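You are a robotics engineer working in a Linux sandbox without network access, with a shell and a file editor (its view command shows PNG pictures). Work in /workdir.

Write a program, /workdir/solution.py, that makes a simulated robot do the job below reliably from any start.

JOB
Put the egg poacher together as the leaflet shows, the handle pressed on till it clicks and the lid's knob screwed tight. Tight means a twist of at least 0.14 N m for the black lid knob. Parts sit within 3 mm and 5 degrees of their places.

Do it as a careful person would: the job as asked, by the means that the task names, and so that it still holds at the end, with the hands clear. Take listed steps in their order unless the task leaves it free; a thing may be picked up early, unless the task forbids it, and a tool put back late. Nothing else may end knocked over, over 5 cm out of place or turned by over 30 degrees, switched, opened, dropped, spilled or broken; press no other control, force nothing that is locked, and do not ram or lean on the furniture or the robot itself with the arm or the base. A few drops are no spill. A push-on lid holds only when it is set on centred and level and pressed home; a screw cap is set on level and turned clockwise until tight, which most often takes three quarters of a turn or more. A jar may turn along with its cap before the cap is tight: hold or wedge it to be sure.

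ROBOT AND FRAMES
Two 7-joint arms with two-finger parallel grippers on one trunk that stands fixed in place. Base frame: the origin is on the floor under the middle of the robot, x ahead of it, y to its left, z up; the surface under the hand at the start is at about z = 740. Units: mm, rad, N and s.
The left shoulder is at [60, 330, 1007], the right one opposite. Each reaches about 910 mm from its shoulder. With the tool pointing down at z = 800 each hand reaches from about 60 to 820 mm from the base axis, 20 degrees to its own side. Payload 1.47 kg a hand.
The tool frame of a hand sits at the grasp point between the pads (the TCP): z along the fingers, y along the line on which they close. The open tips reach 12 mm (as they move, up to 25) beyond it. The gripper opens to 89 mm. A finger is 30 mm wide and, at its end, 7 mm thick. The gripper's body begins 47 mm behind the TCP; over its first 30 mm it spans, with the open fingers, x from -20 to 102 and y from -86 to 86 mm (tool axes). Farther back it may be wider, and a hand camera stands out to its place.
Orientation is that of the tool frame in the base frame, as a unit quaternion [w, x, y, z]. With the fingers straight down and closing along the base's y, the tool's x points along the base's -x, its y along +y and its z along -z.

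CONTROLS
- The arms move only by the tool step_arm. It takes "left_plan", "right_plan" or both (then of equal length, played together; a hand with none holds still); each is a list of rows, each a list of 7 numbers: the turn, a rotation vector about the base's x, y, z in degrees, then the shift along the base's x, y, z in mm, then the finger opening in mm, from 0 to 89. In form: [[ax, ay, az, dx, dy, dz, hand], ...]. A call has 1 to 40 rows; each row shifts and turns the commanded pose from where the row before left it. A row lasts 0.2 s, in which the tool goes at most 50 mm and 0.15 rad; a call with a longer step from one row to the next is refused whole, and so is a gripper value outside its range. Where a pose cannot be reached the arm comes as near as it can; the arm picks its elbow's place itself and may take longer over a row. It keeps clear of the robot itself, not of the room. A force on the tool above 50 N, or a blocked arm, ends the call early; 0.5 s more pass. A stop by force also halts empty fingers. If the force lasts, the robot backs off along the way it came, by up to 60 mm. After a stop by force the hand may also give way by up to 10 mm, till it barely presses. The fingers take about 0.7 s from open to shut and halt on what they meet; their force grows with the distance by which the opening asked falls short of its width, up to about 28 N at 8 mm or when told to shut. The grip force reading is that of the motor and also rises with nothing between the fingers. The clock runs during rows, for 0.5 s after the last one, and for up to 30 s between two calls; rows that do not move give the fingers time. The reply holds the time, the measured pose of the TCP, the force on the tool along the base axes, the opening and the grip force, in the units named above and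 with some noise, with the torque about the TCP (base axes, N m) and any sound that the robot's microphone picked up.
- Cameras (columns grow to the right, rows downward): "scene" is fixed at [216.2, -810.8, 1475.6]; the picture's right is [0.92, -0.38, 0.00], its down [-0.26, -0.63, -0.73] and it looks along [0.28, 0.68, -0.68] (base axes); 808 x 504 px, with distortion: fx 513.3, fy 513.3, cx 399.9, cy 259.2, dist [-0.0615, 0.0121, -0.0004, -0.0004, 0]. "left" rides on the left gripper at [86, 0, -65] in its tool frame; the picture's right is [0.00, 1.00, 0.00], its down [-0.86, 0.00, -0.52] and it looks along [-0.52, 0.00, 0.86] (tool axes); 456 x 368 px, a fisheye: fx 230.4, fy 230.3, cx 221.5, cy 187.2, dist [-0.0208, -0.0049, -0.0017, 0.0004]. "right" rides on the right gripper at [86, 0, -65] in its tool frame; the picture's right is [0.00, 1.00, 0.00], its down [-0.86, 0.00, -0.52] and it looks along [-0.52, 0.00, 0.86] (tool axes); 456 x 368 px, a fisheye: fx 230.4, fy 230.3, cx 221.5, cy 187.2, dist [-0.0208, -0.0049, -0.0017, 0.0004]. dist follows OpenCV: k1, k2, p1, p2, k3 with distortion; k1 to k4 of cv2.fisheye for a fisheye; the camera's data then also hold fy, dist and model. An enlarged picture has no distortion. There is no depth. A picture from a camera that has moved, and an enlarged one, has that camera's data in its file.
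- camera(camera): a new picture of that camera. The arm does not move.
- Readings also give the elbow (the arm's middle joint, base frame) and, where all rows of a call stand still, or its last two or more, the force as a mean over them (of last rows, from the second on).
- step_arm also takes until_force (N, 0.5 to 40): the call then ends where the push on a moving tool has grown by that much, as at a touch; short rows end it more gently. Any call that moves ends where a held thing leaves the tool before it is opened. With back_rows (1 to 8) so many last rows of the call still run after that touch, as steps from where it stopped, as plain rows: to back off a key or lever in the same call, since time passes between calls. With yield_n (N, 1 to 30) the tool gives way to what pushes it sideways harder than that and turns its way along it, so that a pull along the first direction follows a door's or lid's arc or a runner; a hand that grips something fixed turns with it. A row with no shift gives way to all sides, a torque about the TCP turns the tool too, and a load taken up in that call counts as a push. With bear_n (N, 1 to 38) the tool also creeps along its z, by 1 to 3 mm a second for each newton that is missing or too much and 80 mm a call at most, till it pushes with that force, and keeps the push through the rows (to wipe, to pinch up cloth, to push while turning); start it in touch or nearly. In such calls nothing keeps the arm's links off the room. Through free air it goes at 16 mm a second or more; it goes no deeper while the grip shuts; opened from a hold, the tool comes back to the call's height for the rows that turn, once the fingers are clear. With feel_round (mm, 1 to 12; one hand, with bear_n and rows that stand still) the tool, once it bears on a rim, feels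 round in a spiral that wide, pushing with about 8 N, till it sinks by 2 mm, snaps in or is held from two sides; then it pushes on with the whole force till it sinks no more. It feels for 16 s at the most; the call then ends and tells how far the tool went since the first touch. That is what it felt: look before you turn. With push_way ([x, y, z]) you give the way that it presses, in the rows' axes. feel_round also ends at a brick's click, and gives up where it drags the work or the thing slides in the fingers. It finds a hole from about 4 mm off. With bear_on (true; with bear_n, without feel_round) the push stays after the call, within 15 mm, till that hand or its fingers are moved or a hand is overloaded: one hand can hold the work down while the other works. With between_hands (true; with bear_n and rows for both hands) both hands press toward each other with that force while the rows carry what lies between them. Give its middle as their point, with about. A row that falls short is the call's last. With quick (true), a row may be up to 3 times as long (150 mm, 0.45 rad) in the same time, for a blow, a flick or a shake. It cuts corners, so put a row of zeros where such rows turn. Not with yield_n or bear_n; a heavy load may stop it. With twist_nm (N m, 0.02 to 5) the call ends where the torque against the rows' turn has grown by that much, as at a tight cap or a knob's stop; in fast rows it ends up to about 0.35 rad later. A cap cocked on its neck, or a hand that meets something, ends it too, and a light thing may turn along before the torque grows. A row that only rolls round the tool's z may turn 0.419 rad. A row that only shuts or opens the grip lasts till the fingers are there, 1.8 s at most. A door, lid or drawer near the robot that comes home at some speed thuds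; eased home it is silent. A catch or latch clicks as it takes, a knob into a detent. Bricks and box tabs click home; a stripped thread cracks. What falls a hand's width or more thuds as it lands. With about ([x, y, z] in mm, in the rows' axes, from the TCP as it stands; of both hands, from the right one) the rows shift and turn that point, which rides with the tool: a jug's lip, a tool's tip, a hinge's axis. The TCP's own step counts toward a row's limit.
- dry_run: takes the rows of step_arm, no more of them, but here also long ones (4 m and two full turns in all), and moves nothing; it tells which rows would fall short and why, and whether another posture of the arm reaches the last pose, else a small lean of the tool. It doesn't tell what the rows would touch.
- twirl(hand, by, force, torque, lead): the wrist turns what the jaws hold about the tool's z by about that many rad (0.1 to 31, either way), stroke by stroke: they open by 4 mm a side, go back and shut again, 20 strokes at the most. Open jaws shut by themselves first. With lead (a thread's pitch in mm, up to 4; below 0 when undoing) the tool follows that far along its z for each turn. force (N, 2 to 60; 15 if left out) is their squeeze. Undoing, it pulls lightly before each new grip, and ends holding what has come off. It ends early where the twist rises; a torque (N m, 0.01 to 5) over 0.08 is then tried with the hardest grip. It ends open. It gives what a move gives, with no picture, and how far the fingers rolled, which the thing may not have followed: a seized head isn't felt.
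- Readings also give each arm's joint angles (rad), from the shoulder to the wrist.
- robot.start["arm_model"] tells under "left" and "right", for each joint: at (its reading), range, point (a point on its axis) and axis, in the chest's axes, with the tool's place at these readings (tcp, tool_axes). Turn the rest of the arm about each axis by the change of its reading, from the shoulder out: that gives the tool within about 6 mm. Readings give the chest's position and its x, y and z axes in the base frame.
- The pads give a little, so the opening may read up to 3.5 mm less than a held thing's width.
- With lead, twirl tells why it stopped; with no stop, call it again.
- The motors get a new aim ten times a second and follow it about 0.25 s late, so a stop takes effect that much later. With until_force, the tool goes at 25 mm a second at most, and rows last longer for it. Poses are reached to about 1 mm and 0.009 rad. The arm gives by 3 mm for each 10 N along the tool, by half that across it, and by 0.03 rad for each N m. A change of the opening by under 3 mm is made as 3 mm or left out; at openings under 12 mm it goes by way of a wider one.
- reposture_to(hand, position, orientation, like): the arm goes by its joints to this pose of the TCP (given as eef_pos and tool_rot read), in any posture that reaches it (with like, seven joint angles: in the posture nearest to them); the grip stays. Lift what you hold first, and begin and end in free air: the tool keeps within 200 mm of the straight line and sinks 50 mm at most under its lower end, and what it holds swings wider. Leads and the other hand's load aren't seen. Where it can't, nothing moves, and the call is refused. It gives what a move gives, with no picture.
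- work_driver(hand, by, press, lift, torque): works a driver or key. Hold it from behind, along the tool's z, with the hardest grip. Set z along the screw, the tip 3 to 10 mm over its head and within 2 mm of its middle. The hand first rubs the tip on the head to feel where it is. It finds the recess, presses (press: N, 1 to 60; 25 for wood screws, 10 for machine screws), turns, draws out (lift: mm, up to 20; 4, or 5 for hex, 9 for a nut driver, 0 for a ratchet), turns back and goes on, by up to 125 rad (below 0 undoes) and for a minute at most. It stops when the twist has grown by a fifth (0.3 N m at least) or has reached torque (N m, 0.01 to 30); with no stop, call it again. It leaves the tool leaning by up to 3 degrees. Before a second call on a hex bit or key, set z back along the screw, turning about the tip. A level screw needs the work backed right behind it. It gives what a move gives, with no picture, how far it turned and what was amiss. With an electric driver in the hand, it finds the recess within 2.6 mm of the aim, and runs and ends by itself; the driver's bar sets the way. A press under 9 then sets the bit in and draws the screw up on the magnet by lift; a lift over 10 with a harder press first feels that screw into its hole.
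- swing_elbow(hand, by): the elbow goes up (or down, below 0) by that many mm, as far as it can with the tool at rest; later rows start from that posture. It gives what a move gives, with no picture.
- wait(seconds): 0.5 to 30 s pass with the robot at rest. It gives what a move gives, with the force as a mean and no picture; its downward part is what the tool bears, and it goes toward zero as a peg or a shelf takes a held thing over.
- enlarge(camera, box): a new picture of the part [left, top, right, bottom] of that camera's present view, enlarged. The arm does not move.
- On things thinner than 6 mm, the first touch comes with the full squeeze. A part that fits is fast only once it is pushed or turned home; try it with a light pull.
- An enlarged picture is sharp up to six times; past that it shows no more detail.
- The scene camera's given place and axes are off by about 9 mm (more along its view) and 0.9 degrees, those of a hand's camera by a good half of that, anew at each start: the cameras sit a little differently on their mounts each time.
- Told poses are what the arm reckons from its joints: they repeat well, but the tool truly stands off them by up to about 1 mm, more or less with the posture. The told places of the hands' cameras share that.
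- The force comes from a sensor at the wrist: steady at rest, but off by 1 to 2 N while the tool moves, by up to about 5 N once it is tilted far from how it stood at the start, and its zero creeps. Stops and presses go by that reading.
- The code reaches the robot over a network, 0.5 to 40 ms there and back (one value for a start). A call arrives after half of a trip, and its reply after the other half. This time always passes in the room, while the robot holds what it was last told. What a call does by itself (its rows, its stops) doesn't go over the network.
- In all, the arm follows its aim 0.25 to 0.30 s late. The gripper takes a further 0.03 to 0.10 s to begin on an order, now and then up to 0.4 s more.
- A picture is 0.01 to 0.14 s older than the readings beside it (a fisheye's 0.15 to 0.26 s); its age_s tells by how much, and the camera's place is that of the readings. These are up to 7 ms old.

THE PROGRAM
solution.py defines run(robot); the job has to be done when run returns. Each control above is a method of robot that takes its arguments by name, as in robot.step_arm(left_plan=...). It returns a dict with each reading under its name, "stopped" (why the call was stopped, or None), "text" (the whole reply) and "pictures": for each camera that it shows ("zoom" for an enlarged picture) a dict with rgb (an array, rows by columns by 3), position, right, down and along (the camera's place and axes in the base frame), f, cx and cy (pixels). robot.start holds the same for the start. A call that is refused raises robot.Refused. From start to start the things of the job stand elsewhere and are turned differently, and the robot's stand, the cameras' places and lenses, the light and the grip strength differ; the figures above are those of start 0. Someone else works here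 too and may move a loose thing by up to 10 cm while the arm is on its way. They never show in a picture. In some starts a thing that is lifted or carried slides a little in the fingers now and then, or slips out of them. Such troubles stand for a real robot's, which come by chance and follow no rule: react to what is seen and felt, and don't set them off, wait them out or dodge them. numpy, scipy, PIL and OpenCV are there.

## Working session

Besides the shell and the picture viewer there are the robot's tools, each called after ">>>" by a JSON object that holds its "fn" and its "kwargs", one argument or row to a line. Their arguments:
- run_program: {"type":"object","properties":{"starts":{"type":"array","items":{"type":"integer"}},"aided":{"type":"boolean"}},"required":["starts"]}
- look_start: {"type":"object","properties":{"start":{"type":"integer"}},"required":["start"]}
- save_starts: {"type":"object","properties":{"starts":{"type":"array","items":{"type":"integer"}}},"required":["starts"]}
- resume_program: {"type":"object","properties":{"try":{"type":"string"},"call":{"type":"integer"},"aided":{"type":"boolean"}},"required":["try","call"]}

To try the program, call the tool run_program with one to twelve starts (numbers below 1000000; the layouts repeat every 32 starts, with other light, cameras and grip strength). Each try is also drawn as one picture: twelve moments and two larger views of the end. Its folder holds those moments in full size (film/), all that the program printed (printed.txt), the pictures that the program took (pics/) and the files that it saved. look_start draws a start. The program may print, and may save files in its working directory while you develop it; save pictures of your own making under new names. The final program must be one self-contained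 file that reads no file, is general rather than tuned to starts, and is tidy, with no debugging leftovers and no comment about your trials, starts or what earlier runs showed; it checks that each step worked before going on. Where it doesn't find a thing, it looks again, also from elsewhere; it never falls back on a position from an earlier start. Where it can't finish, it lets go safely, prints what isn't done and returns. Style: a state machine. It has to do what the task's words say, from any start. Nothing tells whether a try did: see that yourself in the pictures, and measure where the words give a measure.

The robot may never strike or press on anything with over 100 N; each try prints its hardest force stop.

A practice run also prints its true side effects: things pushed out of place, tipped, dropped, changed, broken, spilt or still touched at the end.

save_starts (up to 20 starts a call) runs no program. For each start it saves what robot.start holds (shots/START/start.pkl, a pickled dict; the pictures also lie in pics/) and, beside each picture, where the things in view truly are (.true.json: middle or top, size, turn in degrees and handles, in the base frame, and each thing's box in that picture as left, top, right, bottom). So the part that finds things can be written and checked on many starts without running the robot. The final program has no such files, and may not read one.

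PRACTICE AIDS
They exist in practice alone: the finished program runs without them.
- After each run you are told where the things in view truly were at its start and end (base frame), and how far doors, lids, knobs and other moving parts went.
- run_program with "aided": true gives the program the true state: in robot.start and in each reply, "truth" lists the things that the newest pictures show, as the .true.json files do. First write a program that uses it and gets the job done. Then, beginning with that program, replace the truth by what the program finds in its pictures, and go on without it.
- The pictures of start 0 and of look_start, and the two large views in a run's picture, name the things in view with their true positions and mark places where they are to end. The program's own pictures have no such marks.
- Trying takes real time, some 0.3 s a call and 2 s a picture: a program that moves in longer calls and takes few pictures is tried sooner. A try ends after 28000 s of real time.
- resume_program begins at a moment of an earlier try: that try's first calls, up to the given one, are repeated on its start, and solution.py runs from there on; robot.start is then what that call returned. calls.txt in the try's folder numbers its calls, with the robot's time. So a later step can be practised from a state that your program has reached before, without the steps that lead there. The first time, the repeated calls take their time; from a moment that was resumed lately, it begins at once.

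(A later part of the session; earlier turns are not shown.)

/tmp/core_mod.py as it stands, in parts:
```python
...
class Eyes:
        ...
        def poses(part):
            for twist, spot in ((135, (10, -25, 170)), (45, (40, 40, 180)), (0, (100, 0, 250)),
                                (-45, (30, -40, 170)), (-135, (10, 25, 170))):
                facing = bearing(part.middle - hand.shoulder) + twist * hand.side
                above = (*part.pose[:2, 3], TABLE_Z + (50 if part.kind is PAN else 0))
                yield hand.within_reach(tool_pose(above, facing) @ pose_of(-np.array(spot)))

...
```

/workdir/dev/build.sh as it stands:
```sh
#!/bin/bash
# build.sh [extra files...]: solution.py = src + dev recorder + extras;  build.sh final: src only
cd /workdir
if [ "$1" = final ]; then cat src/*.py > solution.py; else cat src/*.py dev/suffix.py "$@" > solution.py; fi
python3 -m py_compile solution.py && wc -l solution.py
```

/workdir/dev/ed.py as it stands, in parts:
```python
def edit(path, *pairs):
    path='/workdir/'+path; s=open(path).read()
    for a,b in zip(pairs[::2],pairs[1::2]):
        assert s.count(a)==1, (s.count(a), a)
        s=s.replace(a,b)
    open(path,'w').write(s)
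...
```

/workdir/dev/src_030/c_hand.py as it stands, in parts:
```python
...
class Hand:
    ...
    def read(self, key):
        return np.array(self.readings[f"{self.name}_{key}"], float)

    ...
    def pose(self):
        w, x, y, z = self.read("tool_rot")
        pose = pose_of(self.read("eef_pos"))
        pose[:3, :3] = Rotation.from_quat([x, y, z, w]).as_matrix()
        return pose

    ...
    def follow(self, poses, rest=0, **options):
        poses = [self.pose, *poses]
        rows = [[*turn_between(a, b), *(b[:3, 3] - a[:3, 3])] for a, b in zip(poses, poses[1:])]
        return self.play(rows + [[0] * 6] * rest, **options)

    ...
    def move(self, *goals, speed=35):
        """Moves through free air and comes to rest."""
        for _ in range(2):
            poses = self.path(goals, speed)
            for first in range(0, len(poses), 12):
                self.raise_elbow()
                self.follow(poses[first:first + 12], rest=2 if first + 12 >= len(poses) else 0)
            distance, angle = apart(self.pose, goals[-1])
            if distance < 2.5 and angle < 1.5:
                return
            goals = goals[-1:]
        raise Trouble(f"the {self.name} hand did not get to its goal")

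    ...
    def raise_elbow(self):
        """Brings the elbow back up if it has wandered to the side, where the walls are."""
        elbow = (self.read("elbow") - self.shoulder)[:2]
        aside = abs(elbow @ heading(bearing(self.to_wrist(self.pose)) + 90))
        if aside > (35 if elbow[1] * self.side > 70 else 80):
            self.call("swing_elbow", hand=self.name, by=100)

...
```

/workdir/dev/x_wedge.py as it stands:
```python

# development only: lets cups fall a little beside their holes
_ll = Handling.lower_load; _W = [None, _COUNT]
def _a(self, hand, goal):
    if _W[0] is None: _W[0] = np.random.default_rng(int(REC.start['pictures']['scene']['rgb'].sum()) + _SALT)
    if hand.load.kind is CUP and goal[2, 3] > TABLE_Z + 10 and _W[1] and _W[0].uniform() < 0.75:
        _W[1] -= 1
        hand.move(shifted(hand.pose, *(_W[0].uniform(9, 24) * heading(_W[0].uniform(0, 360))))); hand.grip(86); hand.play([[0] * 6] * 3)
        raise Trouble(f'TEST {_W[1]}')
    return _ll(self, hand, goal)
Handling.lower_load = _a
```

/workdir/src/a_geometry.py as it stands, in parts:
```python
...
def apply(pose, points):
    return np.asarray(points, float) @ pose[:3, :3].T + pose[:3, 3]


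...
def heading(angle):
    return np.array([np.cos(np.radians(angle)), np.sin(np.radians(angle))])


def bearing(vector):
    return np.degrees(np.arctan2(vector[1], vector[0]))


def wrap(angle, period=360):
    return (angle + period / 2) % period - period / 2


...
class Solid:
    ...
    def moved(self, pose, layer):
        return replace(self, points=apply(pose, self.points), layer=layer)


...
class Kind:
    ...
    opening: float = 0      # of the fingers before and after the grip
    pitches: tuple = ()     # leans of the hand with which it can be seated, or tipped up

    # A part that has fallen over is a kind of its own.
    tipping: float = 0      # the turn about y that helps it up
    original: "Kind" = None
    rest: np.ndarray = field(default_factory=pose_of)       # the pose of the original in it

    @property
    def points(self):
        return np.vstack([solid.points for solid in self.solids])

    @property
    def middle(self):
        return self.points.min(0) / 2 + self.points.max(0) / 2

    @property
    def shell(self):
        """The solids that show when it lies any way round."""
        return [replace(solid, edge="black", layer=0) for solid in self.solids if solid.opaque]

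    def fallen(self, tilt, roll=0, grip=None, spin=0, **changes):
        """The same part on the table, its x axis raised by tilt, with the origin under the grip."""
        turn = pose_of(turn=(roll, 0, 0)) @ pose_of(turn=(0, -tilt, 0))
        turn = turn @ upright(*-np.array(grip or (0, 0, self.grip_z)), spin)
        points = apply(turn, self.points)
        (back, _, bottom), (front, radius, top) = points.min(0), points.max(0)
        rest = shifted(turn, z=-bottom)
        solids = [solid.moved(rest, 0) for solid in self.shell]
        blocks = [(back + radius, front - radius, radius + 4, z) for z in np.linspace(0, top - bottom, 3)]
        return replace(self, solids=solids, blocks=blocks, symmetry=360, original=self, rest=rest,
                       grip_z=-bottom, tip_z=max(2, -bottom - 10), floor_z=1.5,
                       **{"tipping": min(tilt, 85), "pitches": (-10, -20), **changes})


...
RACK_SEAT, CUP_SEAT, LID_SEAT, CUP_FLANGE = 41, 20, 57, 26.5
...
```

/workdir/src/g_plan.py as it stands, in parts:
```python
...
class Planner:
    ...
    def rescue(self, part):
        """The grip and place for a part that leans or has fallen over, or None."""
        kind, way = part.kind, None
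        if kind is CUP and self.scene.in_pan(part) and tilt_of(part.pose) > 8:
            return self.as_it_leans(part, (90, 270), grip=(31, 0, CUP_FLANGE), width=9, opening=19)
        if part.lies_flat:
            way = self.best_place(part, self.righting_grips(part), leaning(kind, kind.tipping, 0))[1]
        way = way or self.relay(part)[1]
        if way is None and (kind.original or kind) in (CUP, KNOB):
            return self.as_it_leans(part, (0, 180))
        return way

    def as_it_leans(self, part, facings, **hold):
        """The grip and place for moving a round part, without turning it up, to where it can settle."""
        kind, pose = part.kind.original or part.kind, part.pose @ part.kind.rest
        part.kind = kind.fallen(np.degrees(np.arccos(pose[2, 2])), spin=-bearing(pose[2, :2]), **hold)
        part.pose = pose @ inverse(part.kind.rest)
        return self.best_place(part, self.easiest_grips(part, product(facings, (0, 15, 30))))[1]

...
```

```bash
cd /workdir/dev; cat > tmp_e.py <<'EOF'
from ed import *
edit('src/a_geometry.py',
'''        solids = [solid.moved(rest, 0) for solid in self.shell]
''','''        solids = [solid.moved(rest, solid.layer) for solid in (self.solids if tilt < 65 else self.shell)]
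''')
edit('src/g_plan.py',
'''            return self.as_it_leans(part, (90, 270), grip=(31, 0, CUP_FLANGE), width=9, opening=19)
''','''            return self.pinch(part)
''',
'''    def as_it_leans(self''','''    def pinch(self, cup):
        """A cup that is wedged in the pan is taken by its wall: high up, clear of tab, post and rim."""
        def room(way):
            from_tab = wrap(bearing(cup.pose[2, :2]) + way)
            finger = apply(cup.pose, (*45 * heading(from_tab), CUP_FLANGE))
            radius = np.linalg.norm((finger - self.scene.pan.pose[:3, 3])[:2])
            return min(radius - 28, 84 - radius, (abs(from_tab) - 50) / 2, 0) - abs(way) / 50

        way = max(range(-60, 61, 15), key=room)
        return self.as_it_leans(cup, (way - 90, way + 90), grip=(*31 * heading(way), CUP_FLANGE),
                                width=9, opening=19)

    def as_it_leans(self''')
edit('src/c_hand.py',
'''            for first in range(0, len(poses), 12):
                self.raise_elbow()
                self.follow(poses[first:first + 12], rest=2 if first + 12 >= len(poses) else 0)
''','''            while poses:
                self.raise_elbow()
                count = 4 if self.elbow_may_swing else 12
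                self.follow(poses[:count], rest=0 if poses[count:] else 2)
                del poses[:count]
''',
'''    @property
    def wound_up(self):''','''    @property
    def elbow_may_swing(self):
        """Whether the upper arm is rolled so far that the elbow may soon wander."""
        return abs(self.read("joint angles")[2]) > np.radians(40)

    @property
    def wound_up(self):''')
EOF
python3 tmp_e.py; cat /tmp/mode.py /tmp/rep.py; cat t_elbow.py; cd ..; dev/build.sh /tmp/mode.py dev/x_wedge.py dev/x_skip.py dev/x_stop.py /tmp/rep.py
```

```text
_SALT = 1; _COUNT = 4; _LAST = 'SEAT_CUP'
MOST_REPEATS = 2
import sys,glob,pickle,numpy as np,os,re
rows=[]
for run in sorted(sum((glob.glob('/workdir/runs/'+g) for g in sys.argv[1:]),[])):
    if not os.path.exists(run+'/log.pkl'): continue
    log=pickle.load(open(run+'/log.pkl','rb'))
    m=re.findall(r'map \[\[(-?\d+), (-?\d+)\], \[(-?\d+), (-?\d+)\]\]',open(run+'/notes.txt').read())
    if not m: continue
    x0,y0,x1,y1=map(int,m[-1])
    for h,s,w in (('left',1,y1),('right',-1,-y0)):
        E=[(r[h+'_elbow'][1]*s,i,np.degrees(r[h+'_joint angles'][:3]).round().tolist()) for i,(n,k,r) in enumerate(log) if h+'_elbow' in r]
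        e=max(E); rows.append((w-e[0],os.path.basename(run),h,w,e,sum(n=='swing_elbow' for n,_,_ in log),len(log)))
rows.sort()
for r in rows[:14]: print(r)
print(np.percentile([r[4][0] for r in rows],[10,50,90,99,100]), np.percentile([r[3] for r in rows],[0,10,50]))
2254 solution.py
```

>>> {"fn": "run_program", "kwargs": {
  "starts": [0,5,9,14],
  "aided": true
}}

```text
start 0: the program ran to its end; ended at 1121 s after 649 calls; force stops 0; side effects: none; picture: runs/041_start0/film.png
truly, at the start (base frame, mm): steel poaching pan middle [614.0, -53.0, 772.0], turned -51.0 degrees; cup rack middle [564.0, -221.0, 756.0], turned -50.0 degrees; black poaching cup middle [714.0, 110.0, 761.0], turned -56.0 degrees; black poaching cup middle [718.0, 261.0, 761.0], turned 68.0 degrees; black poaching cup middle [643.0, 393.0, 761.0], turned 9.0 degrees; black poaching cup middle [462.0, 410.0, 761.0], turned -142.0 degrees; glass poacher lid middle [510.0, 212.0, 766.0], turned -93.0 degrees; black lid knob middle [640.0, -413.0, 754.0], turned 78.0 degrees; clip-on pan handle middle [517.0, -510.0, 749.0], turned 148.0 degrees
truly, at the end (base frame, mm): steel poaching pan middle [614.0, -52.0, 772.0], turned -51.0 degrees; cup rack middle [600.0, -34.0, 797.0], turned -52.0 degrees; black poaching cup middle [653.0, -40.0, 781.0], turned -6.0 degrees; black poaching cup middle [546.0, -29.0, 781.0], turned 174.0 degrees; black poaching cup middle [605.0, 19.0, 781.0], turned 84.0 degrees; black poaching cup middle [594.0, -88.0, 781.0], turned -94.0 degrees; glass poacher lid middle [510.0, 212.0, 766.0], turned -93.0 degrees; black lid knob middle [640.0, -413.0, 754.0], turned 78.0 degrees; clip-on pan handle middle [517.0, -510.0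, 749.0], turned 148.0 degrees
[108] SEAT_CUP: TEST 3
[220] SEAT_CUP: TEST 2
[382] SEAT_CUP: TEST 1
[514] SEAT_CUP: TEST 0
[649] The egg poacher is put together.
[649] end; cpu 163

start 5: the program ran to its end; ended at 1255 s after 726 calls; force stops 0; side effects: none; picture: runs/041_start5/film.png
truly, at the start (base frame, mm): steel poaching pan middle [605.0, -49.0, 772.0], turned -50.0 degrees; cup rack middle [578.0, -283.0, 756.0], turned -90.0 degrees; black poaching cup middle [733.0, 182.0, 761.0], turned 159.0 degrees; black poaching cup middle [735.0, 308.0, 761.0], turned 96.0 degrees; black poaching cup middle [762.0, 453.0, 761.0], turned 56.0 degrees; black poaching cup middle [324.0, 277.0, 761.0], turned -22.0 degrees; glass poacher lid middle [559.0, 224.0, 766.0], turned -86.0 degrees; black lid knob middle [733.0, -322.0, 754.0], turned -176.0 degrees; clip-on pan handle middle [491.0, -538.0, 749.0], turned -53.0 degrees
truly, at the end (base frame, mm): steel poaching pan middle [605.0, -49.0, 772.0], turned -50.0 degrees; cup rack middle [591.0, -32.0, 797.0], turned -50.0 degrees; black poaching cup middle [538.0, -28.0, 781.0], turned 173.0 degrees; black poaching cup middle [596.0, 22.0, 781.0], turned 85.0 degrees; black poaching cup middle [644.0, -36.0, 781.0], turned -5.0 degrees; black poaching cup middle [587.0, -86.0, 781.0], turned -95.0 degrees; glass poacher lid middle [559.0, 224.0, 766.0], turned -86.0 degrees; black lid knob middle [733.0, -322.0, 754.0], turned -176.0 degrees; clip-on pan handle middle [491.0, -538.0, 749.0], turned -53.0 degrees
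[128] SEAT_CUP: TEST 3
[179] SEAT_CUP: the cup is not where it was expected
[192] STAND_UP: the cup is not where it was expected
[238] SEAT_CUP: TEST 2
[284] CHECK_SEAT: the cup is not where it was expected
[396] SEAT_CUP: TEST 1
[532] SEAT_CUP: TEST 0
[726] The egg poacher is put together.
[726] end; cpu 176

start 9: the program ran to its end; ended at 1143 s after 672 calls; force stops 0; side effects: none; picture: runs/041_start9/film.png
truly, at the start (base frame, mm): steel poaching pan middle [661.0, -107.0, 772.0], turned -51.0 degrees; cup rack middle [562.0, -305.0, 756.0], turned -87.0 degrees; black poaching cup middle [765.0, 84.0, 761.0], turned -55.0 degrees; black poaching cup middle [854.0, 218.0, 761.0], turned 95.0 degrees; black poaching cup middle [737.0, 413.0, 761.0], turned -49.0 degrees; black poaching cup middle [539.0, 389.0, 761.0], turned 41.0 degrees; glass poacher lid middle [598.0, 181.0, 766.0], turned -81.0 degrees; black lid knob middle [739.0, -441.0, 754.0], turned 81.0 degrees; clip-on pan handle middle [561.0, -514.0, 749.0], turned -13.0 degrees
truly, at the end (base frame, mm): steel poaching pan middle [661.0, -107.0, 772.0], turned -51.0 degrees; cup rack middle [646.0, -90.0, 797.0], turned -51.0 degrees; black poaching cup middle [651.0, -34.0, 781.0], turned 84.0 degrees; black poaching cup middle [700.0, -95.0, 781.0], turned -6.0 degrees; black poaching cup middle [639.0, -142.0, 781.0], turned -96.0 degrees; black poaching cup middle [593.0, -84.0, 781.0], turned 172.0 degrees; glass poacher lid middle [598.0, 181.0, 766.0], turned -81.0 degrees; black lid knob middle [739.0, -441.0, 754.0], turned 81.0 degrees; clip-on pan handle middle [561.0, -514.0, 749.0], turned -13.0 degrees
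[121] SEAT_CUP: TEST 3
[214] SEAT_CUP: TEST 2
[322] SEAT_CUP: TEST 1
[444] SEAT_CUP: TEST 0
[672] The egg poacher is put together.
[672] end; cpu 162

start 14: the program ran to its end; ended at 1166 s after 670 calls; force stops 0; side effects: none; picture: runs/041_start14/film.png
truly, at the start (base frame, mm): steel poaching pan middle [596.0, 53.0, 772.0], turned -48.0 degrees; cup rack middle [573.0, -141.0, 756.0], turned -43.0 degrees; black poaching cup middle [682.0, 145.0, 761.0], turned -12.0 degrees; black poaching cup middle [739.0, 434.0, 761.0], turned 28.0 degrees; black poaching cup middle [643.0, 556.0, 761.0], turned 55.0 degrees; black poaching cup middle [527.0, 563.0, 761.0], turned 153.0 degrees; glass poacher lid middle [535.0, 310.0, 766.0], turned -92.0 degrees; black lid knob middle [763.0, -164.0, 754.0], turned -73.0 degrees; clip-on pan handle middle [700.0, -409.0, 749.0], turned -70.0 degrees
truly, at the end (base frame, mm): steel poaching pan middle [596.0, 53.0, 772.0], turned -48.0 degrees; cup rack middle [579.0, 71.0, 797.0], turned -48.0 degrees; black poaching cup middle [577.0, 16.0, 781.0], turned -93.0 degrees; black poaching cup middle [634.0, 67.0, 781.0], turned -2.0 degrees; black poaching cup middle [527.0, 74.0, 781.0], turned 175.0 degrees; black poaching cup middle [582.0, 124.0, 781.0], turned 87.0 degrees; glass poacher lid middle [587.0, 303.0, 766.0], turned -92.0 degrees; black lid knob middle [763.0, -164.0, 754.0], turned -73.0 degrees; clip-on pan handle middle [700.0, -409.0, 749.0], turned -70.0 degrees
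[133] SEAT_CUP: TEST 3
[270] SEAT_CUP: TEST 2
[401] SEAT_CUP: TEST 1
[489] SEAT_CUP: TEST 0
[670] The egg poacher is put together.
[670] end; cpu 161
```

```bash
cd /workdir; cp -r src dev/src_041; dev/build.sh
```

```text
2232 solution.py
```

>>> {"fn": "run_program", "kwargs": {
  "starts": [128,129,130,131,132,133,134,135,136,139,140,142],
  "aided": true
}}

```text
start 128: the program ran to its end; ended at 599 s after 348 calls; force stops 0; side effects: none; picture: runs/042_start128/film.png
truly, at the start (base frame, mm): steel poaching pan middle [614.0, -53.0, 772.0], turned -51.0 degrees; cup rack middle [564.0, -221.0, 756.0], turned -50.0 degrees; black poaching cup middle [714.0, 110.0, 761.0], turned -56.0 degrees; black poaching cup middle [718.0, 261.0, 761.0], turned 68.0 degrees; black poaching cup middle [643.0, 393.0, 761.0], turned 9.0 degrees; black poaching cup middle [462.0, 410.0, 761.0], turned -142.0 degrees; glass poacher lid middle [510.0, 212.0, 766.0], turned -93.0 degrees; black lid knob middle [640.0, -413.0, 754.0], turned 78.0 degrees; clip-on pan handle middle [517.0, -510.0, 749.0], turned 148.0 degrees
truly, at the end (base frame, mm): steel poaching pan middle [616.0, -51.0, 772.0], turned -50.0 degrees; cup rack middle [602.0, -33.0, 797.0], turned -50.0 degrees; black poaching cup middle [596.0, -88.0, 781.0], turned -95.0 degrees; black poaching cup middle [656.0, -39.0, 781.0], turned -5.0 degrees; black poaching cup middle [606.0, 20.0, 781.0], turned 84.0 degrees; black poaching cup middle [549.0, -29.0, 781.0], turned 175.0 degrees; glass poacher lid middle [602.0, -33.0, 823.0], turned -115.0 degrees; black lid knob middle [602.0, -33.0, 853.0], turned 117.0 degrees; clip-on pan handle middle [728.0, -186.0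, 799.0], turned -50.0 degrees
[348] The egg poacher is put together.
[348] end; cpu 28

start 129: the program ran to its end; ended at 641 s after 382 calls; force stops 0; side effects: none; picture: runs/042_start129/film.png
truly, at the start (base frame, mm): steel poaching pan middle [596.0, -47.0, 772.0], turned -48.0 degrees; cup rack middle [533.0, -331.0, 756.0], turned 7.0 degrees; black poaching cup middle [714.0, 49.0, 761.0], turned -51.0 degrees; black poaching cup middle [738.0, 339.0, 761.0], turned 71.0 degrees; black poaching cup middle [641.0, 493.0, 761.0], turned -64.0 degrees; black poaching cup middle [474.0, 473.0, 761.0], turned 11.0 degrees; glass poacher lid middle [519.0, 232.0, 766.0], turned -104.0 degrees; black lid knob middle [720.0, -258.0, 754.0], turned -152.0 degrees; clip-on pan handle middle [645.0, -497.0, 749.0], turned -170.0 degrees
truly, at the end (base frame, mm): steel poaching pan middle [598.0, -46.0, 772.0], turned -48.0 degrees; cup rack middle [582.0, -30.0, 797.0], turned 42.0 degrees; black poaching cup middle [586.0, 25.0, 781.0], turned 85.0 degrees; black poaching cup middle [637.0, -31.0, 781.0], turned -4.0 degrees; black poaching cup middle [529.0, -26.0, 781.0], turned 176.0 degrees; black poaching cup middle [580.0, -83.0, 781.0], turned -92.0 degrees; glass poacher lid middle [583.0, -28.0, 823.0], turned -122.0 degrees; black lid knob middle [583.0, -28.0, 853.0], turned -141.0 degrees; clip-on pan handle middle [715.0, -176.0, 799.0], turned -48.0 degrees
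[382] The egg poacher is put together.
[382] end; cpu 30

start 130: the program ran to its end; ended at 687 s after 402 calls; force stops 0; side effects: none; picture: runs/042_start130/film.png
truly, at the start (base frame, mm): steel poaching pan middle [596.0, -97.0, 772.0], turned -48.0 degrees; cup rack middle [511.0, -346.0, 756.0], turned -81.0 degrees; black poaching cup middle [739.0, 131.0, 761.0], turned -132.0 degrees; black poaching cup middle [712.0, 277.0, 761.0], turned 46.0 degrees; black poaching cup middle [573.0, 448.0, 761.0], turned -60.0 degrees; black poaching cup middle [473.0, 329.0, 761.0], turned 79.0 degrees; glass poacher lid middle [565.0, 155.0, 766.0], turned -90.0 degrees; black lid knob middle [726.0, -357.0, 754.0], turned 40.0 degrees; clip-on pan handle middle [753.0, -486.0, 749.0], turned 53.0 degrees
truly, at the end (base frame, mm): steel poaching pan middle [597.0, -97.0, 772.0], turned -48.0 degrees; cup rack middle [581.0, -80.0, 797.0], turned -47.0 degrees; black poaching cup middle [578.0, -133.0, 781.0], turned -93.0 degrees; black poaching cup middle [635.0, -82.0, 781.0], turned -2.0 degrees; black poaching cup middle [528.0, -76.0, 781.0], turned 177.0 degrees; black poaching cup middle [584.0, -26.0, 781.0], turned 87.0 degrees; glass poacher lid middle [582.0, -79.0, 823.0], turned -112.0 degrees; black lid knob middle [582.0, -79.0, 853.0], turned 78.0 degrees; clip-on pan handle middle [714.0, -227.0, 799.0], turned -48.0 degrees
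[171] SEAT_CUP: the cup is not where it was expected
[184] STAND_UP: the cup is not where it was expected
[402] The egg poacher is put together.
[402] end; cpu 54

start 131: the program ran to its end; ended at 699 s after 406 calls; force stops 0; side effects: none; picture: runs/042_start131/film.png
truly, at the start (base frame, mm): steel poaching pan middle [580.0, -62.0, 772.0], turned -50.0 degrees; cup rack middle [448.0, -264.0, 756.0], turned -100.0 degrees; black poaching cup middle [653.0, 136.0, 761.0], turned -16.0 degrees; black poaching cup middle [635.0, 299.0, 761.0], turned -118.0 degrees; black poaching cup middle [698.0, 419.0, 761.0], turned -49.0 degrees; black poaching cup middle [512.0, 476.0, 761.0], turned -112.0 degrees; glass poacher lid middle [446.0, 274.0, 766.0], turned -4.0 degrees; black lid knob middle [745.0, -267.0, 754.0], turned 35.0 degrees; clip-on pan handle middle [524.0, -469.0, 749.0], turned -159.0 degrees
truly, at the end (base frame, mm): steel poaching pan middle [642.0, -94.0, 772.0], turned -50.0 degrees; cup rack middle [627.0, -77.0, 797.0], turned -50.0 degrees; black poaching cup middle [622.0, -131.0, 781.0], turned -95.0 degrees; black poaching cup middle [631.0, -23.0, 781.0], turned 85.0 degrees; black poaching cup middle [681.0, -81.0, 781.0], turned -5.0 degrees; black poaching cup middle [574.0, -72.0, 781.0], turned 174.0 degrees; glass poacher lid middle [626.0, -77.0, 823.0], turned -53.0 degrees; black lid knob middle [626.0, -77.0, 853.0], turned 47.0 degrees; clip-on pan handle middle [754.0, -229.0, 799.0], turned -50.0 degrees
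[83] HOOK_HANDLE: the pan is not where it was expected
[406] The egg poacher is put together.
[406] end; cpu 34

start 132: the program ran to its end; ended at 666 s after 383 calls; force stops 0; side effects: none; picture: runs/042_start132/film.png
truly, at the start (base frame, mm): steel poaching pan middle [596.0, -47.0, 772.0], turned -48.0 degrees; cup rack middle [669.0, -316.0, 756.0], turned -96.0 degrees; black poaching cup middle [737.0, -10.0, 761.0], turned -9.0 degrees; black poaching cup middle [680.0, 217.0, 761.0], turned 12.0 degrees; black poaching cup middle [637.0, 495.0, 761.0], turned 55.0 degrees; black poaching cup middle [518.0, 408.0, 761.0], turned -3.0 degrees; glass poacher lid middle [483.0, 233.0, 766.0], turned -98.0 degrees; black lid knob middle [792.0, -149.0, 754.0], turned 65.0 degrees; clip-on pan handle middle [433.0, -504.0, 749.0], turned 154.0 degrees
truly, at the end (base frame, mm): steel poaching pan middle [597.0, -46.0, 772.0], turned -47.0 degrees; cup rack middle [581.0, -30.0, 797.0], turned -47.0 degrees; black poaching cup middle [528.0, -27.0, 781.0], turned 178.0 degrees; black poaching cup middle [582.0, 25.0, 781.0], turned 88.0 degrees; black poaching cup middle [635.0, -32.0, 781.0], turned -2.0 degrees; black poaching cup middle [579.0, -82.0, 781.0], turned -92.0 degrees; glass poacher lid middle [582.0, -29.0, 823.0], turned -117.0 degrees; black lid knob middle [582.0, -29.0, 853.0], turned -13.0 degrees; clip-on pan handle middle [716.0, -175.0, 799.0], turned -47.0 degrees
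[383] The egg poacher is put together.
[383] end; cpu 31

start 133: the program ran to its end; ended at 666 s after 387 calls; force stops 0; side effects: none; picture: runs/042_start133/film.png
truly, at the start (base frame, mm): steel poaching pan middle [605.0, -49.0, 772.0], turned -50.0 degrees; cup rack middle [578.0, -283.0, 756.0], turned -90.0 degrees; black poaching cup middle [733.0, 182.0, 761.0], turned 159.0 degrees; black poaching cup middle [735.0, 308.0, 761.0], turned 96.0 degrees; black poaching cup middle [762.0, 453.0, 761.0], turned 56.0 degrees; black poaching cup middle [324.0, 277.0, 761.0], turned -22.0 degrees; glass poacher lid middle [559.0, 224.0, 766.0], turned -86.0 degrees; black lid knob middle [733.0, -322.0, 754.0], turned -176.0 degrees; clip-on pan handle middle [491.0, -538.0, 749.0], turned -53.0 degrees
truly, at the end (base frame, mm): steel poaching pan middle [606.0, -47.0, 772.0], turned -48.0 degrees; cup rack middle [590.0, -29.0, 797.0], turned -48.0 degrees; black poaching cup middle [537.0, -27.0, 781.0], turned 176.0 degrees; black poaching cup middle [594.0, 25.0, 781.0], turned 87.0 degrees; black poaching cup middle [645.0, -33.0, 781.0], turned -4.0 degrees; black poaching cup middle [586.0, -83.0, 781.0], turned -95.0 degrees; glass poacher lid middle [591.0, -29.0, 823.0], turned -108.0 degrees; black lid knob middle [591.0, -29.0, 853.0], turned -138.0 degrees; clip-on pan handle middle [721.0, -179.0, 799.0], turned -49.0 degrees
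[69] HOOK_HANDLE: stopped in row 5 (right hand): the held thing left the tool; the commanded pose is now the measured one
[387] The egg poacher is put together.
[387] end; cpu 33

start 134: the program ran to its end; ended at 669 s after 381 calls; force stops 0; side effects: none; picture: runs/042_start134/film.png
truly, at the start (base frame, mm): steel poaching pan middle [596.0, -47.0, 772.0], turned -48.0 degrees; cup rack middle [437.0, -198.0, 756.0], turned -56.0 degrees; black poaching cup middle [700.0, 179.0, 761.0], turned -85.0 degrees; black poaching cup middle [672.0, 295.0, 761.0], turned 112.0 degrees; black poaching cup middle [801.0, 394.0, 761.0], turned -15.0 degrees; black poaching cup middle [623.0, 407.0, 761.0], turned 36.0 degrees; glass poacher lid middle [494.0, 221.0, 766.0], turned -97.0 degrees; black lid knob middle [700.0, -253.0, 754.0], turned 48.0 degrees; clip-on pan handle middle [450.0, -418.0, 749.0], turned 179.0 degrees
truly, at the end (base frame, mm): steel poaching pan middle [598.0, -47.0, 772.0], turned -47.0 degrees; cup rack middle [583.0, -29.0, 797.0], turned -47.0 degrees; black poaching cup middle [529.0, -27.0, 781.0], turned 178.0 degrees; black poaching cup middle [586.0, 25.0, 781.0], turned 88.0 degrees; black poaching cup middle [637.0, -32.0, 781.0], turned -2.0 degrees; black poaching cup middle [581.0, -85.0, 781.0], turned -92.0 degrees; glass poacher lid middle [584.0, -29.0, 823.0], turned -114.0 degrees; black lid knob middle [584.0, -29.0, 853.0], turned 60.0 degrees; clip-on pan handle middle [717.0, -175.0, 799.0], turned -47.0 degrees
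[245] SEAT_LID: stopped in row 7 (left hand): the held thing left the tool; the commanded pose is now the measured one
[381] The egg poacher is put together.
[381] end; cpu 32

start 135: the program ran to its end; ended at 762 s after 442 calls; force stops 0; side effects: none; picture: runs/042_start135/film.png
truly, at the start (base frame, mm): steel poaching pan middle [596.0, -97.0, 772.0], turned -48.0 degrees; cup rack middle [475.0, -300.0, 756.0], turned -55.0 degrees; black poaching cup middle [711.0, 5.0, 761.0], turned -13.0 degrees; black poaching cup middle [797.0, 220.0, 761.0], turned 27.0 degrees; black poaching cup middle [695.0, 395.0, 761.0], turned -81.0 degrees; black poaching cup middle [487.0, 411.0, 761.0], turned -58.0 degrees; glass poacher lid middle [539.0, 181.0, 766.0], turned -103.0 degrees; black lid knob middle [769.0, -382.0, 754.0], turned 40.0 degrees; clip-on pan handle middle [678.0, -477.0, 749.0], turned -72.0 degrees
truly, at the end (base frame, mm): steel poaching pan middle [596.0, -97.0, 772.0], turned -47.0 degrees; cup rack middle [580.0, -79.0, 797.0], turned -47.0 degrees; black poaching cup middle [578.0, -133.0, 781.0], turned -93.0 degrees; black poaching cup middle [634.0, -81.0, 781.0], turned -2.0 degrees; black poaching cup middle [583.0, -25.0, 781.0], turned 88.0 degrees; black poaching cup middle [526.0, -78.0, 781.0], turned 179.0 degrees; glass poacher lid middle [581.0, -79.0, 823.0], turned -121.0 degrees; black lid knob middle [581.0, -79.0, 853.0], turned 81.0 degrees; clip-on pan handle middle [715.0, -225.0, 799.0], turned -47.0 degrees
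[138] SEAT_CUP: the cup is not where it was expected
[152] STAND_UP: the cup is not where it was expected
[442] The egg poacher is put together.
[442] end; cpu 53

start 136: the program ran to its end; ended at 649 s after 382 calls; force stops 0; side effects: none; picture: runs/042_start136/film.png
truly, at the start (base frame, mm): steel poaching pan middle [594.0, -59.0, 772.0], turned -48.0 degrees; cup rack middle [574.0, -243.0, 756.0], turned -42.0 degrees; black poaching cup middle [728.0, 132.0, 761.0], turned -31.0 degrees; black poaching cup middle [703.0, 297.0, 761.0], turned -16.0 degrees; black poaching cup middle [818.0, 366.0, 761.0], turned -176.0 degrees; black poaching cup middle [466.0, 389.0, 761.0], turned 142.0 degrees; glass poacher lid middle [536.0, 215.0, 766.0], turned -88.0 degrees; black lid knob middle [852.0, -270.0, 754.0], turned -53.0 degrees; clip-on pan handle middle [574.0, -430.0, 749.0], turned -13.0 degrees
truly, at the end (base frame, mm): steel poaching pan middle [594.0, -57.0, 772.0], turned -48.0 degrees; cup rack middle [578.0, -40.0, 797.0], turned -47.0 degrees; black poaching cup middle [633.0, -42.0, 781.0], turned -2.0 degrees; black poaching cup middle [577.0, -95.0, 781.0], turned -91.0 degrees; black poaching cup middle [525.0, -37.0, 781.0], turned 177.0 degrees; black poaching cup middle [581.0, 13.0, 781.0], turned 88.0 degrees; glass poacher lid middle [579.0, -39.0, 823.0], turned -107.0 degrees; black lid knob middle [579.0, -39.0, 853.0], turned -102.0 degrees; clip-on pan handle middle [713.0, -186.0, 799.0], turned -47.0 degrees
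[382] The egg poacher is put together.
[382] end; cpu 31

start 139: the program ran to its end; ended at 685 s after 390 calls; force stops 0; side effects: none; picture: runs/042_start139/film.png
truly, at the start (base frame, mm): steel poaching pan middle [642.0, 40.0, 772.0], turned -46.0 degrees; cup rack middle [501.0, -171.0, 756.0], turned -89.0 degrees; black poaching cup middle [765.0, 217.0, 761.0], turned -15.0 degrees; black poaching cup middle [756.0, 396.0, 761.0], turned -84.0 degrees; black poaching cup middle [723.0, 542.0, 761.0], turned 150.0 degrees; black poaching cup middle [497.0, 561.0, 761.0], turned -145.0 degrees; glass poacher lid middle [585.0, 322.0, 766.0], turned -98.0 degrees; black lid knob middle [690.0, -230.0, 754.0], turned -11.0 degrees; clip-on pan handle middle [774.0, -421.0, 749.0], turned -47.0 degrees
truly, at the end (base frame, mm): steel poaching pan middle [644.0, 43.0, 772.0], turned -46.0 degrees; cup rack middle [629.0, 59.0, 797.0], turned -46.0 degrees; black poaching cup middle [682.0, 59.0, 781.0], turned -1.0 degrees; black poaching cup middle [627.0, 6.0, 781.0], turned -91.0 degrees; black poaching cup middle [628.0, 113.0, 781.0], turned 89.0 degrees; black poaching cup middle [574.0, 61.0, 781.0], turned 179.0 degrees; glass poacher lid middle [629.0, 61.0, 823.0], turned -115.0 degrees; black lid knob middle [629.0, 61.0, 853.0], turned 4.0 degrees; clip-on pan handle middle [766.0, -83.0, 799.0], turned -46.0 degrees
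[138] SEAT_CUP: the cup is not where it was expected
[150] STAND_UP: the cup is not where it was expected
[390] The egg poacher is put together.
[390] end; cpu 53

start 140: the program ran to its end; ended at 814 s after 467 calls; force stops 0; side effects: none; picture: runs/042_start140/film.png
truly, at the start (base frame, mm): steel poaching pan middle [600.0, 29.0, 772.0], turned 180.0 degrees; cup rack middle [453.0, -224.0, 756.0], turned 63.0 degrees; black poaching cup middle [801.0, 267.0, 761.0], turned 60.0 degrees; black poaching cup middle [877.0, 414.0, 761.0], turned 116.0 degrees; black poaching cup middle [720.0, 443.0, 761.0], turned 10.0 degrees; black poaching cup middle [551.0, 454.0, 761.0], turned 125.0 degrees; glass poacher lid middle [597.0, 258.0, 766.0], turned -93.0 degrees; black lid knob middle [750.0, -264.0, 754.0], turned -1.0 degrees; clip-on pan handle middle [676.0, -443.0, 749.0], turned 26.0 degrees
truly, at the end (base frame, mm): steel poaching pan middle [605.0, 31.0, 772.0], turned 180.0 degrees; cup rack middle [629.0, 30.0, 797.0], turned 90.0 degrees; black poaching cup middle [591.0, 68.0, 781.0], turned 135.0 degrees; black poaching cup middle [666.0, -8.0, 781.0], turned -45.0 degrees; black poaching cup middle [590.0, -7.0, 781.0], turned -136.0 degrees; black poaching cup middle [666.0, 68.0, 781.0], turned 44.0 degrees; glass poacher lid middle [629.0, 31.0, 823.0], turned -126.0 degrees; black lid knob middle [629.0, 31.0, 853.0], turned 27.0 degrees; clip-on pan handle middle [430.0, 31.0, 799.0], turned 180.0 degrees
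[286] SEAT_CUP: the cup is not where it was expected
[297] STAND_UP: the cup is not where it was expected
[467] The egg poacher is put together.
[467] end; cpu 66

start 142: the program ran to its end; ended at 651 s after 379 calls; force stops 0; side effects: none; picture: runs/042_start142/film.png
truly, at the start (base frame, mm): steel poaching pan middle [596.0, 53.0, 772.0], turned -48.0 degrees; cup rack middle [573.0, -141.0, 756.0], turned -43.0 degrees; black poaching cup middle [682.0, 145.0, 761.0], turned -12.0 degrees; black poaching cup middle [739.0, 435.0, 761.0], turned 28.0 degrees; black poaching cup middle [643.0, 556.0, 761.0], turned 55.0 degrees; black poaching cup middle [527.0, 563.0, 761.0], turned 153.0 degrees; glass poacher lid middle [535.0, 311.0, 766.0], turned -92.0 degrees; black lid knob middle [763.0, -164.0, 754.0], turned -73.0 degrees; clip-on pan handle middle [700.0, -409.0, 749.0], turned -70.0 degrees
truly, at the end (base frame, mm): steel poaching pan middle [596.0, 53.0, 772.0], turned -47.0 degrees; cup rack middle [582.0, 70.0, 797.0], turned -47.0 degrees; black poaching cup middle [635.0, 67.0, 781.0], turned -2.0 degrees; black poaching cup middle [582.0, 125.0, 781.0], turned 88.0 degrees; black poaching cup middle [578.0, 17.0, 781.0], turned -91.0 degrees; black poaching cup middle [527.0, 73.0, 781.0], turned 178.0 degrees; glass poacher lid middle [581.0, 70.0, 823.0], turned -127.0 degrees; black lid knob middle [581.0, 70.0, 853.0], turned -79.0 degrees; clip-on pan handle middle [715.0, -76.0, 799.0], turned -47.0 degrees
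[379] The egg poacher is put together.
[379] end; cpu 30
```

```bash
cd /workdir/runs; for r in 130 135 139 140; do echo == $r; grep -B4 -A12 "SEAT_CUP: the cup is not" 042_start$r/notes.txt | cut -c1-330; done; cd ../dev; python3 t_elbow.py '042_*' | cut -c1-200; python3 t_jumps.py '042_*' | cut -c1-200
```

```text
== 130
[163]   fit#22 inspect cup q 0.96 n 299 moved [-0.  0.  0.] [ 0.   0.  -0.3] err [-0.8  0.7  0.6] yaw -0.3
[163] cup direct 0.5 left f180 p0 a0 s0 -> [527. -76.] yaw 178
[166]   fit#23 measure_pan pan q 0.94 n 308 moved [0.5 0.5 0. ] [ 0.  0. -0.] err [1.2 1.  0. ] yaw -0.5
[171]   fit#24 confirm cup q 0.00 n 301 moved [0. 0. 0.] [ 0.  0. -0.] err [56.2 69.7  0.6] yaw 0.7
[171] !! SEAT_CUP: the cup is not where it was expected
[171] == RECOVER
[172] == STAND_UP
[184]   fit#25 inspect_doubtful cup q 0.05 n 502 moved [ 0.3 -0.6  1.9] [-1.8  1.9  4.8] err [45.4 53.9  1.2] yaw -79.2 tilt 0/32
[184] !! STAND_UP: the cup is not where it was expected
[184] == RECOVER
[185] == SURVEY
[212] tilted []
[212] map [[190, -732], [1035, 570]] leaflet (array([825., -45.]), 0) [('pan', 580, -80), ('lid', 565, 158), ('cup', 518, 380), ('cup', 712, 280), ('cup', 740, 135), ('knob', 725, -358)]
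[212] == SEAT_CUP
[215]   fit#26 inspect cup q 0.94 n 298 moved [-0. -0.  0.] [ 0.  0. -1.] err [-0.6  1.3  0.6] yaw -0.0
[215] cup direct 0.6 left f180 p0 a0 s0 -> [526. -77.] yaw 177
[218]   fit#27 measure_pan pan q 0.94 n 324 moved [-0.1  2.   0. ] [0.  0.  0.5] err [1.3 1.2 0. ] yaw -0.5
== 135
[135]   fit#14 measure_seated rack q 0.95 n 549 moved [-0.2  1.1  0. ] [0.  0.  0.1] err [-1.  -0.6  0. ] yaw -0.1
[135] rack off by [0.6 0. ]
[135] == SEAT_CUP
[138]   fit#15 inspect cup q 0.05 n 299 moved [ 0.  -0.1  0. ] [ 0.   0.  -0.7] err [ 59.  -44.4   0.6] yaw -138.7
[138] !! SEAT_CUP: the cup is not where it was expected
[138] == RECOVER
[140] == STAND_UP
[152]   fit#16 inspect_doubtful cup q 0.03 n 343 moved [-1.   0.9  1.9] [ 2.  -1.3 -0.5] err [ 59.7 -46.8   9.1] yaw 118.7 tilt 0/32
[152] !! STAND_UP: the cup is not where it was expected
[152] == RECOVER
[154] == SURVEY
[180] tilted []
[180] map [[190, -728], [1032, 570]] leaflet (array([810., -72.]), 0) [('pan', 580, -80), ('lid', 540, 182), ('cup', 695, 398), ('cup', 418, 465), ('cup', 798, 222), ('cup', 712, 5), ('knob', 768, -380)]
[180] == SEAT_CUP
[183]   fit#17 inspect cup q 0.95 n 299 moved [-0.  0.  0.] [ 0.   0.  -0.4] err [-0.2  1.1  0.6] yaw -0.4
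[183] cup direct 0.2 left f180 p0 a0 s0 -> [526. -78.] yaw 178
[186]   fit#18 measure_pan pan q 0.98 n 298 moved [-0.1  1.5  0. ] [ 0.  0. -0.] err [1. 1. 0.] yaw -0.0
== 139
[130]   fit#15 inspect cup q 0.93 n 299 moved [-0. -0.  0.] [ 0.   0.  -0.9] err [-0.9 -0.8  0.6] yaw 0.1
[130] cup direct 0.1 left f180 p0 a0 s0 -> [571.  57.] yaw -179
[134]   fit#16 measure_pan pan q 0.95 n 372 moved [0.6 0.5 0. ] [ 0.   0.  -0.4] err [ 0.8 -1.5  0. ] yaw 0.2
[138]   fit#17 confirm cup q 0.00 n 301 moved [0. 0. 0.] [0. 0. 0.] err [ 47.1 -84.8   0.6] yaw 8.1
[138] !! SEAT_CUP: the cup is not where it was expected
[138] == RECOVER
[139] == STAND_UP
[150]   fit#18 inspect_doubtful cup q 0.01 n 636 moved [0.6 0.9 0.6] [-0.3 -0.2 -0.1] err [ 44.8 -77.    9.7] yaw -87.6 tilt 0/61
[150] !! STAND_UP: the cup is not where it was expected
[150] == RECOVER
[151] == SURVEY
[177] tilted []
[177] map [[240, -578], [1085, 718]] leaflet (array([868.,  40.]), 2) [('pan', 625, 58), ('lid', 585, 322), ('cup', 755, 395), ('cup', 765, 218), ('cup', 722, 540), ('cup', 450, 640), ('knob', 690, -230)]
[177] == SEAT_CUP
[182]   fit#19 inspect cup q 0.95 n 299 moved [-0. -0.  0.] [0.  0.  0.3] err [-0.6 -0.7  0.6] yaw 0.3
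[182] cup direct 3.3 left f180 p0 a0 s0 -> [571.  57.] yaw -179
[186]   fit#20 measure_pan pan q 0.93 n 380 moved [1.  0.5 0. ] [ 0.   0.  -0.8] err [ 0.7 -1.3  0. ] yaw 0.2
== 140
[277]   fit#44 inspect cup q 1.00 n 299 moved [-0. -0.  0.] [ 0.   0.  -0.4] err [-1.2 -1.9  0.6] yaw -0.4
[277] cup direct 1.3 right f180 p0 a0 s0 -> [664. -10.] yaw -45
[282]   fit#45 measure_pan pan q 0.92 n 253 moved [-1.9 -1.   0. ] [0.  0.  0.1] err [0.8 0.1 0. ] yaw 0.1
[286]   fit#46 confirm cup q 0.00 n 301 moved [ 0. -0.  0.] [0. 0. 0.] err [-61.2  76.1   0.6] yaw -1.4
[286] !! SEAT_CUP: the cup is not where it was expected
[286] == RECOVER
[287] == STAND_UP
[297]   fit#47 inspect_doubtful cup q 0.04 n 562 moved [-0.5 -2.2 -0.5] [-0.6  1.  -0.5] err [-42.7  79.5  17.4] yaw -48.3 tilt 0/55
[297] !! STAND_UP: the cup is not where it was expected
[297] == RECOVER
[297] == SURVEY
[326] tilted []
[326] map [[240, -630], [1090, 668]] leaflet (array([880.,  62.]), 0) [('pan', 625, 28), ('lid', 598, 258), ('cup', 492, -165), ('knob', 750, -265)]
[326] == SEAT_CUP
[328]   fit#48 inspect cup q 1.00 n 298 moved [-0.  0.  0.] [0.  0.  1.3] err [-0.2  0.8  0.6] yaw 0.3
[328] cup direct 1.0 right f180 p0 a0 s0 -> [663. -11.] yaw -45
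[330]   fit#49 measure_pan pan q 0.84 n 359 moved [-3.2 -1.8  0. ] [0.  0.  0.3] err [1.8 0.2 0. ] yaw 0.3
(137.8, '042_start135', 'left', 570, (432.2, 23, [58.0, -24.0, -54.0]), 9, 443)
(138.89999999999998, '042_start132', 'left', 618, (479.1, 1, [77.0, -35.0, -55.0]), 3, 384)
(149.10000000000002, '042_start130', 'left', 570, (420.9, 46, [55.0, -23.0, -52.0]), 6, 403)
(190.10000000000002, '042_start140', 'left', 668, (477.9, 3, [100.0, -34.0, -84.0]), 7, 468)
(191.0, '042_start131', 'left', 620, (429.0, 50, [34.0, -39.0, -22.0]), 4, 407)
(198.0, '042_start139', 'right', 578, (380.0, 297, [35.0, -17.0, -36.0]), 2, 391)
(202.10000000000002, '042_start134', 'left', 620, (417.9, 51, [46.0, -29.0, -27.0]), 2, 382)
(202.2, '042_start142', 'right', 580, (377.8, 249, [34.0, -16.0, -35.0]), 2, 380)
(202.8, '042_start133', 'left', 620, (417.2, 100, [53.0, -22.0, -50.0]), 2, 388)
(211.0, '042_start128', 'left', 620, (409.0, 47, [49.0, -25.0, -30.0]), 1, 349)
(212.89999999999998, '042_start139', 'left', 718, (505.1, 3, [82.0, -43.0, -47.0]), 2, 391)
(219.0, '042_start142', 'left', 720, (501.0, 3, [66.0, -42.0, -47.0]), 2, 380)
(220.0, '042_start140', 'right', 630, (410.0, 52, [33.0, -35.0, -15.0]), 7, 468)
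(223.2, '042_start129', 'left', 622, (398.8, 143, [26.0, -19.0, -56.0]), 4, 383)
[382.43  419.    478.74  504.157 505.1  ] [570.  578.6 649. ]
042_start128 ['handle@73-75 100mm turn 0']
042_start129 ['handle@87-89 98mm turn 0']
042_start130 ['handle@80-82 99mm turn 0']
042_start131 ['knob@69-72 417mm turn 30', 'pan@72-80 69mm turn 1']
042_start132 ['knob@288-291 393mm turn -60']
042_start133 ['handle@114-116 99mm turn 0']
042_start134 ['handle@77-79 102mm turn 0']
042_start135 ['handle@81-83 99mm turn 0', 'cup@138 89mm']
042_start136 ['handle@73-75 99mm turn 0', 'knob@284-287 501mm turn -30']
042_start139 ['cup@138 97mm']
042_start140 ['handle@94-96 99mm turn 0', 'cup@286 98mm']
042_start142 ['knob@67-70 373mm turn 1', 'handle@92-94 85mm turn 0']
```

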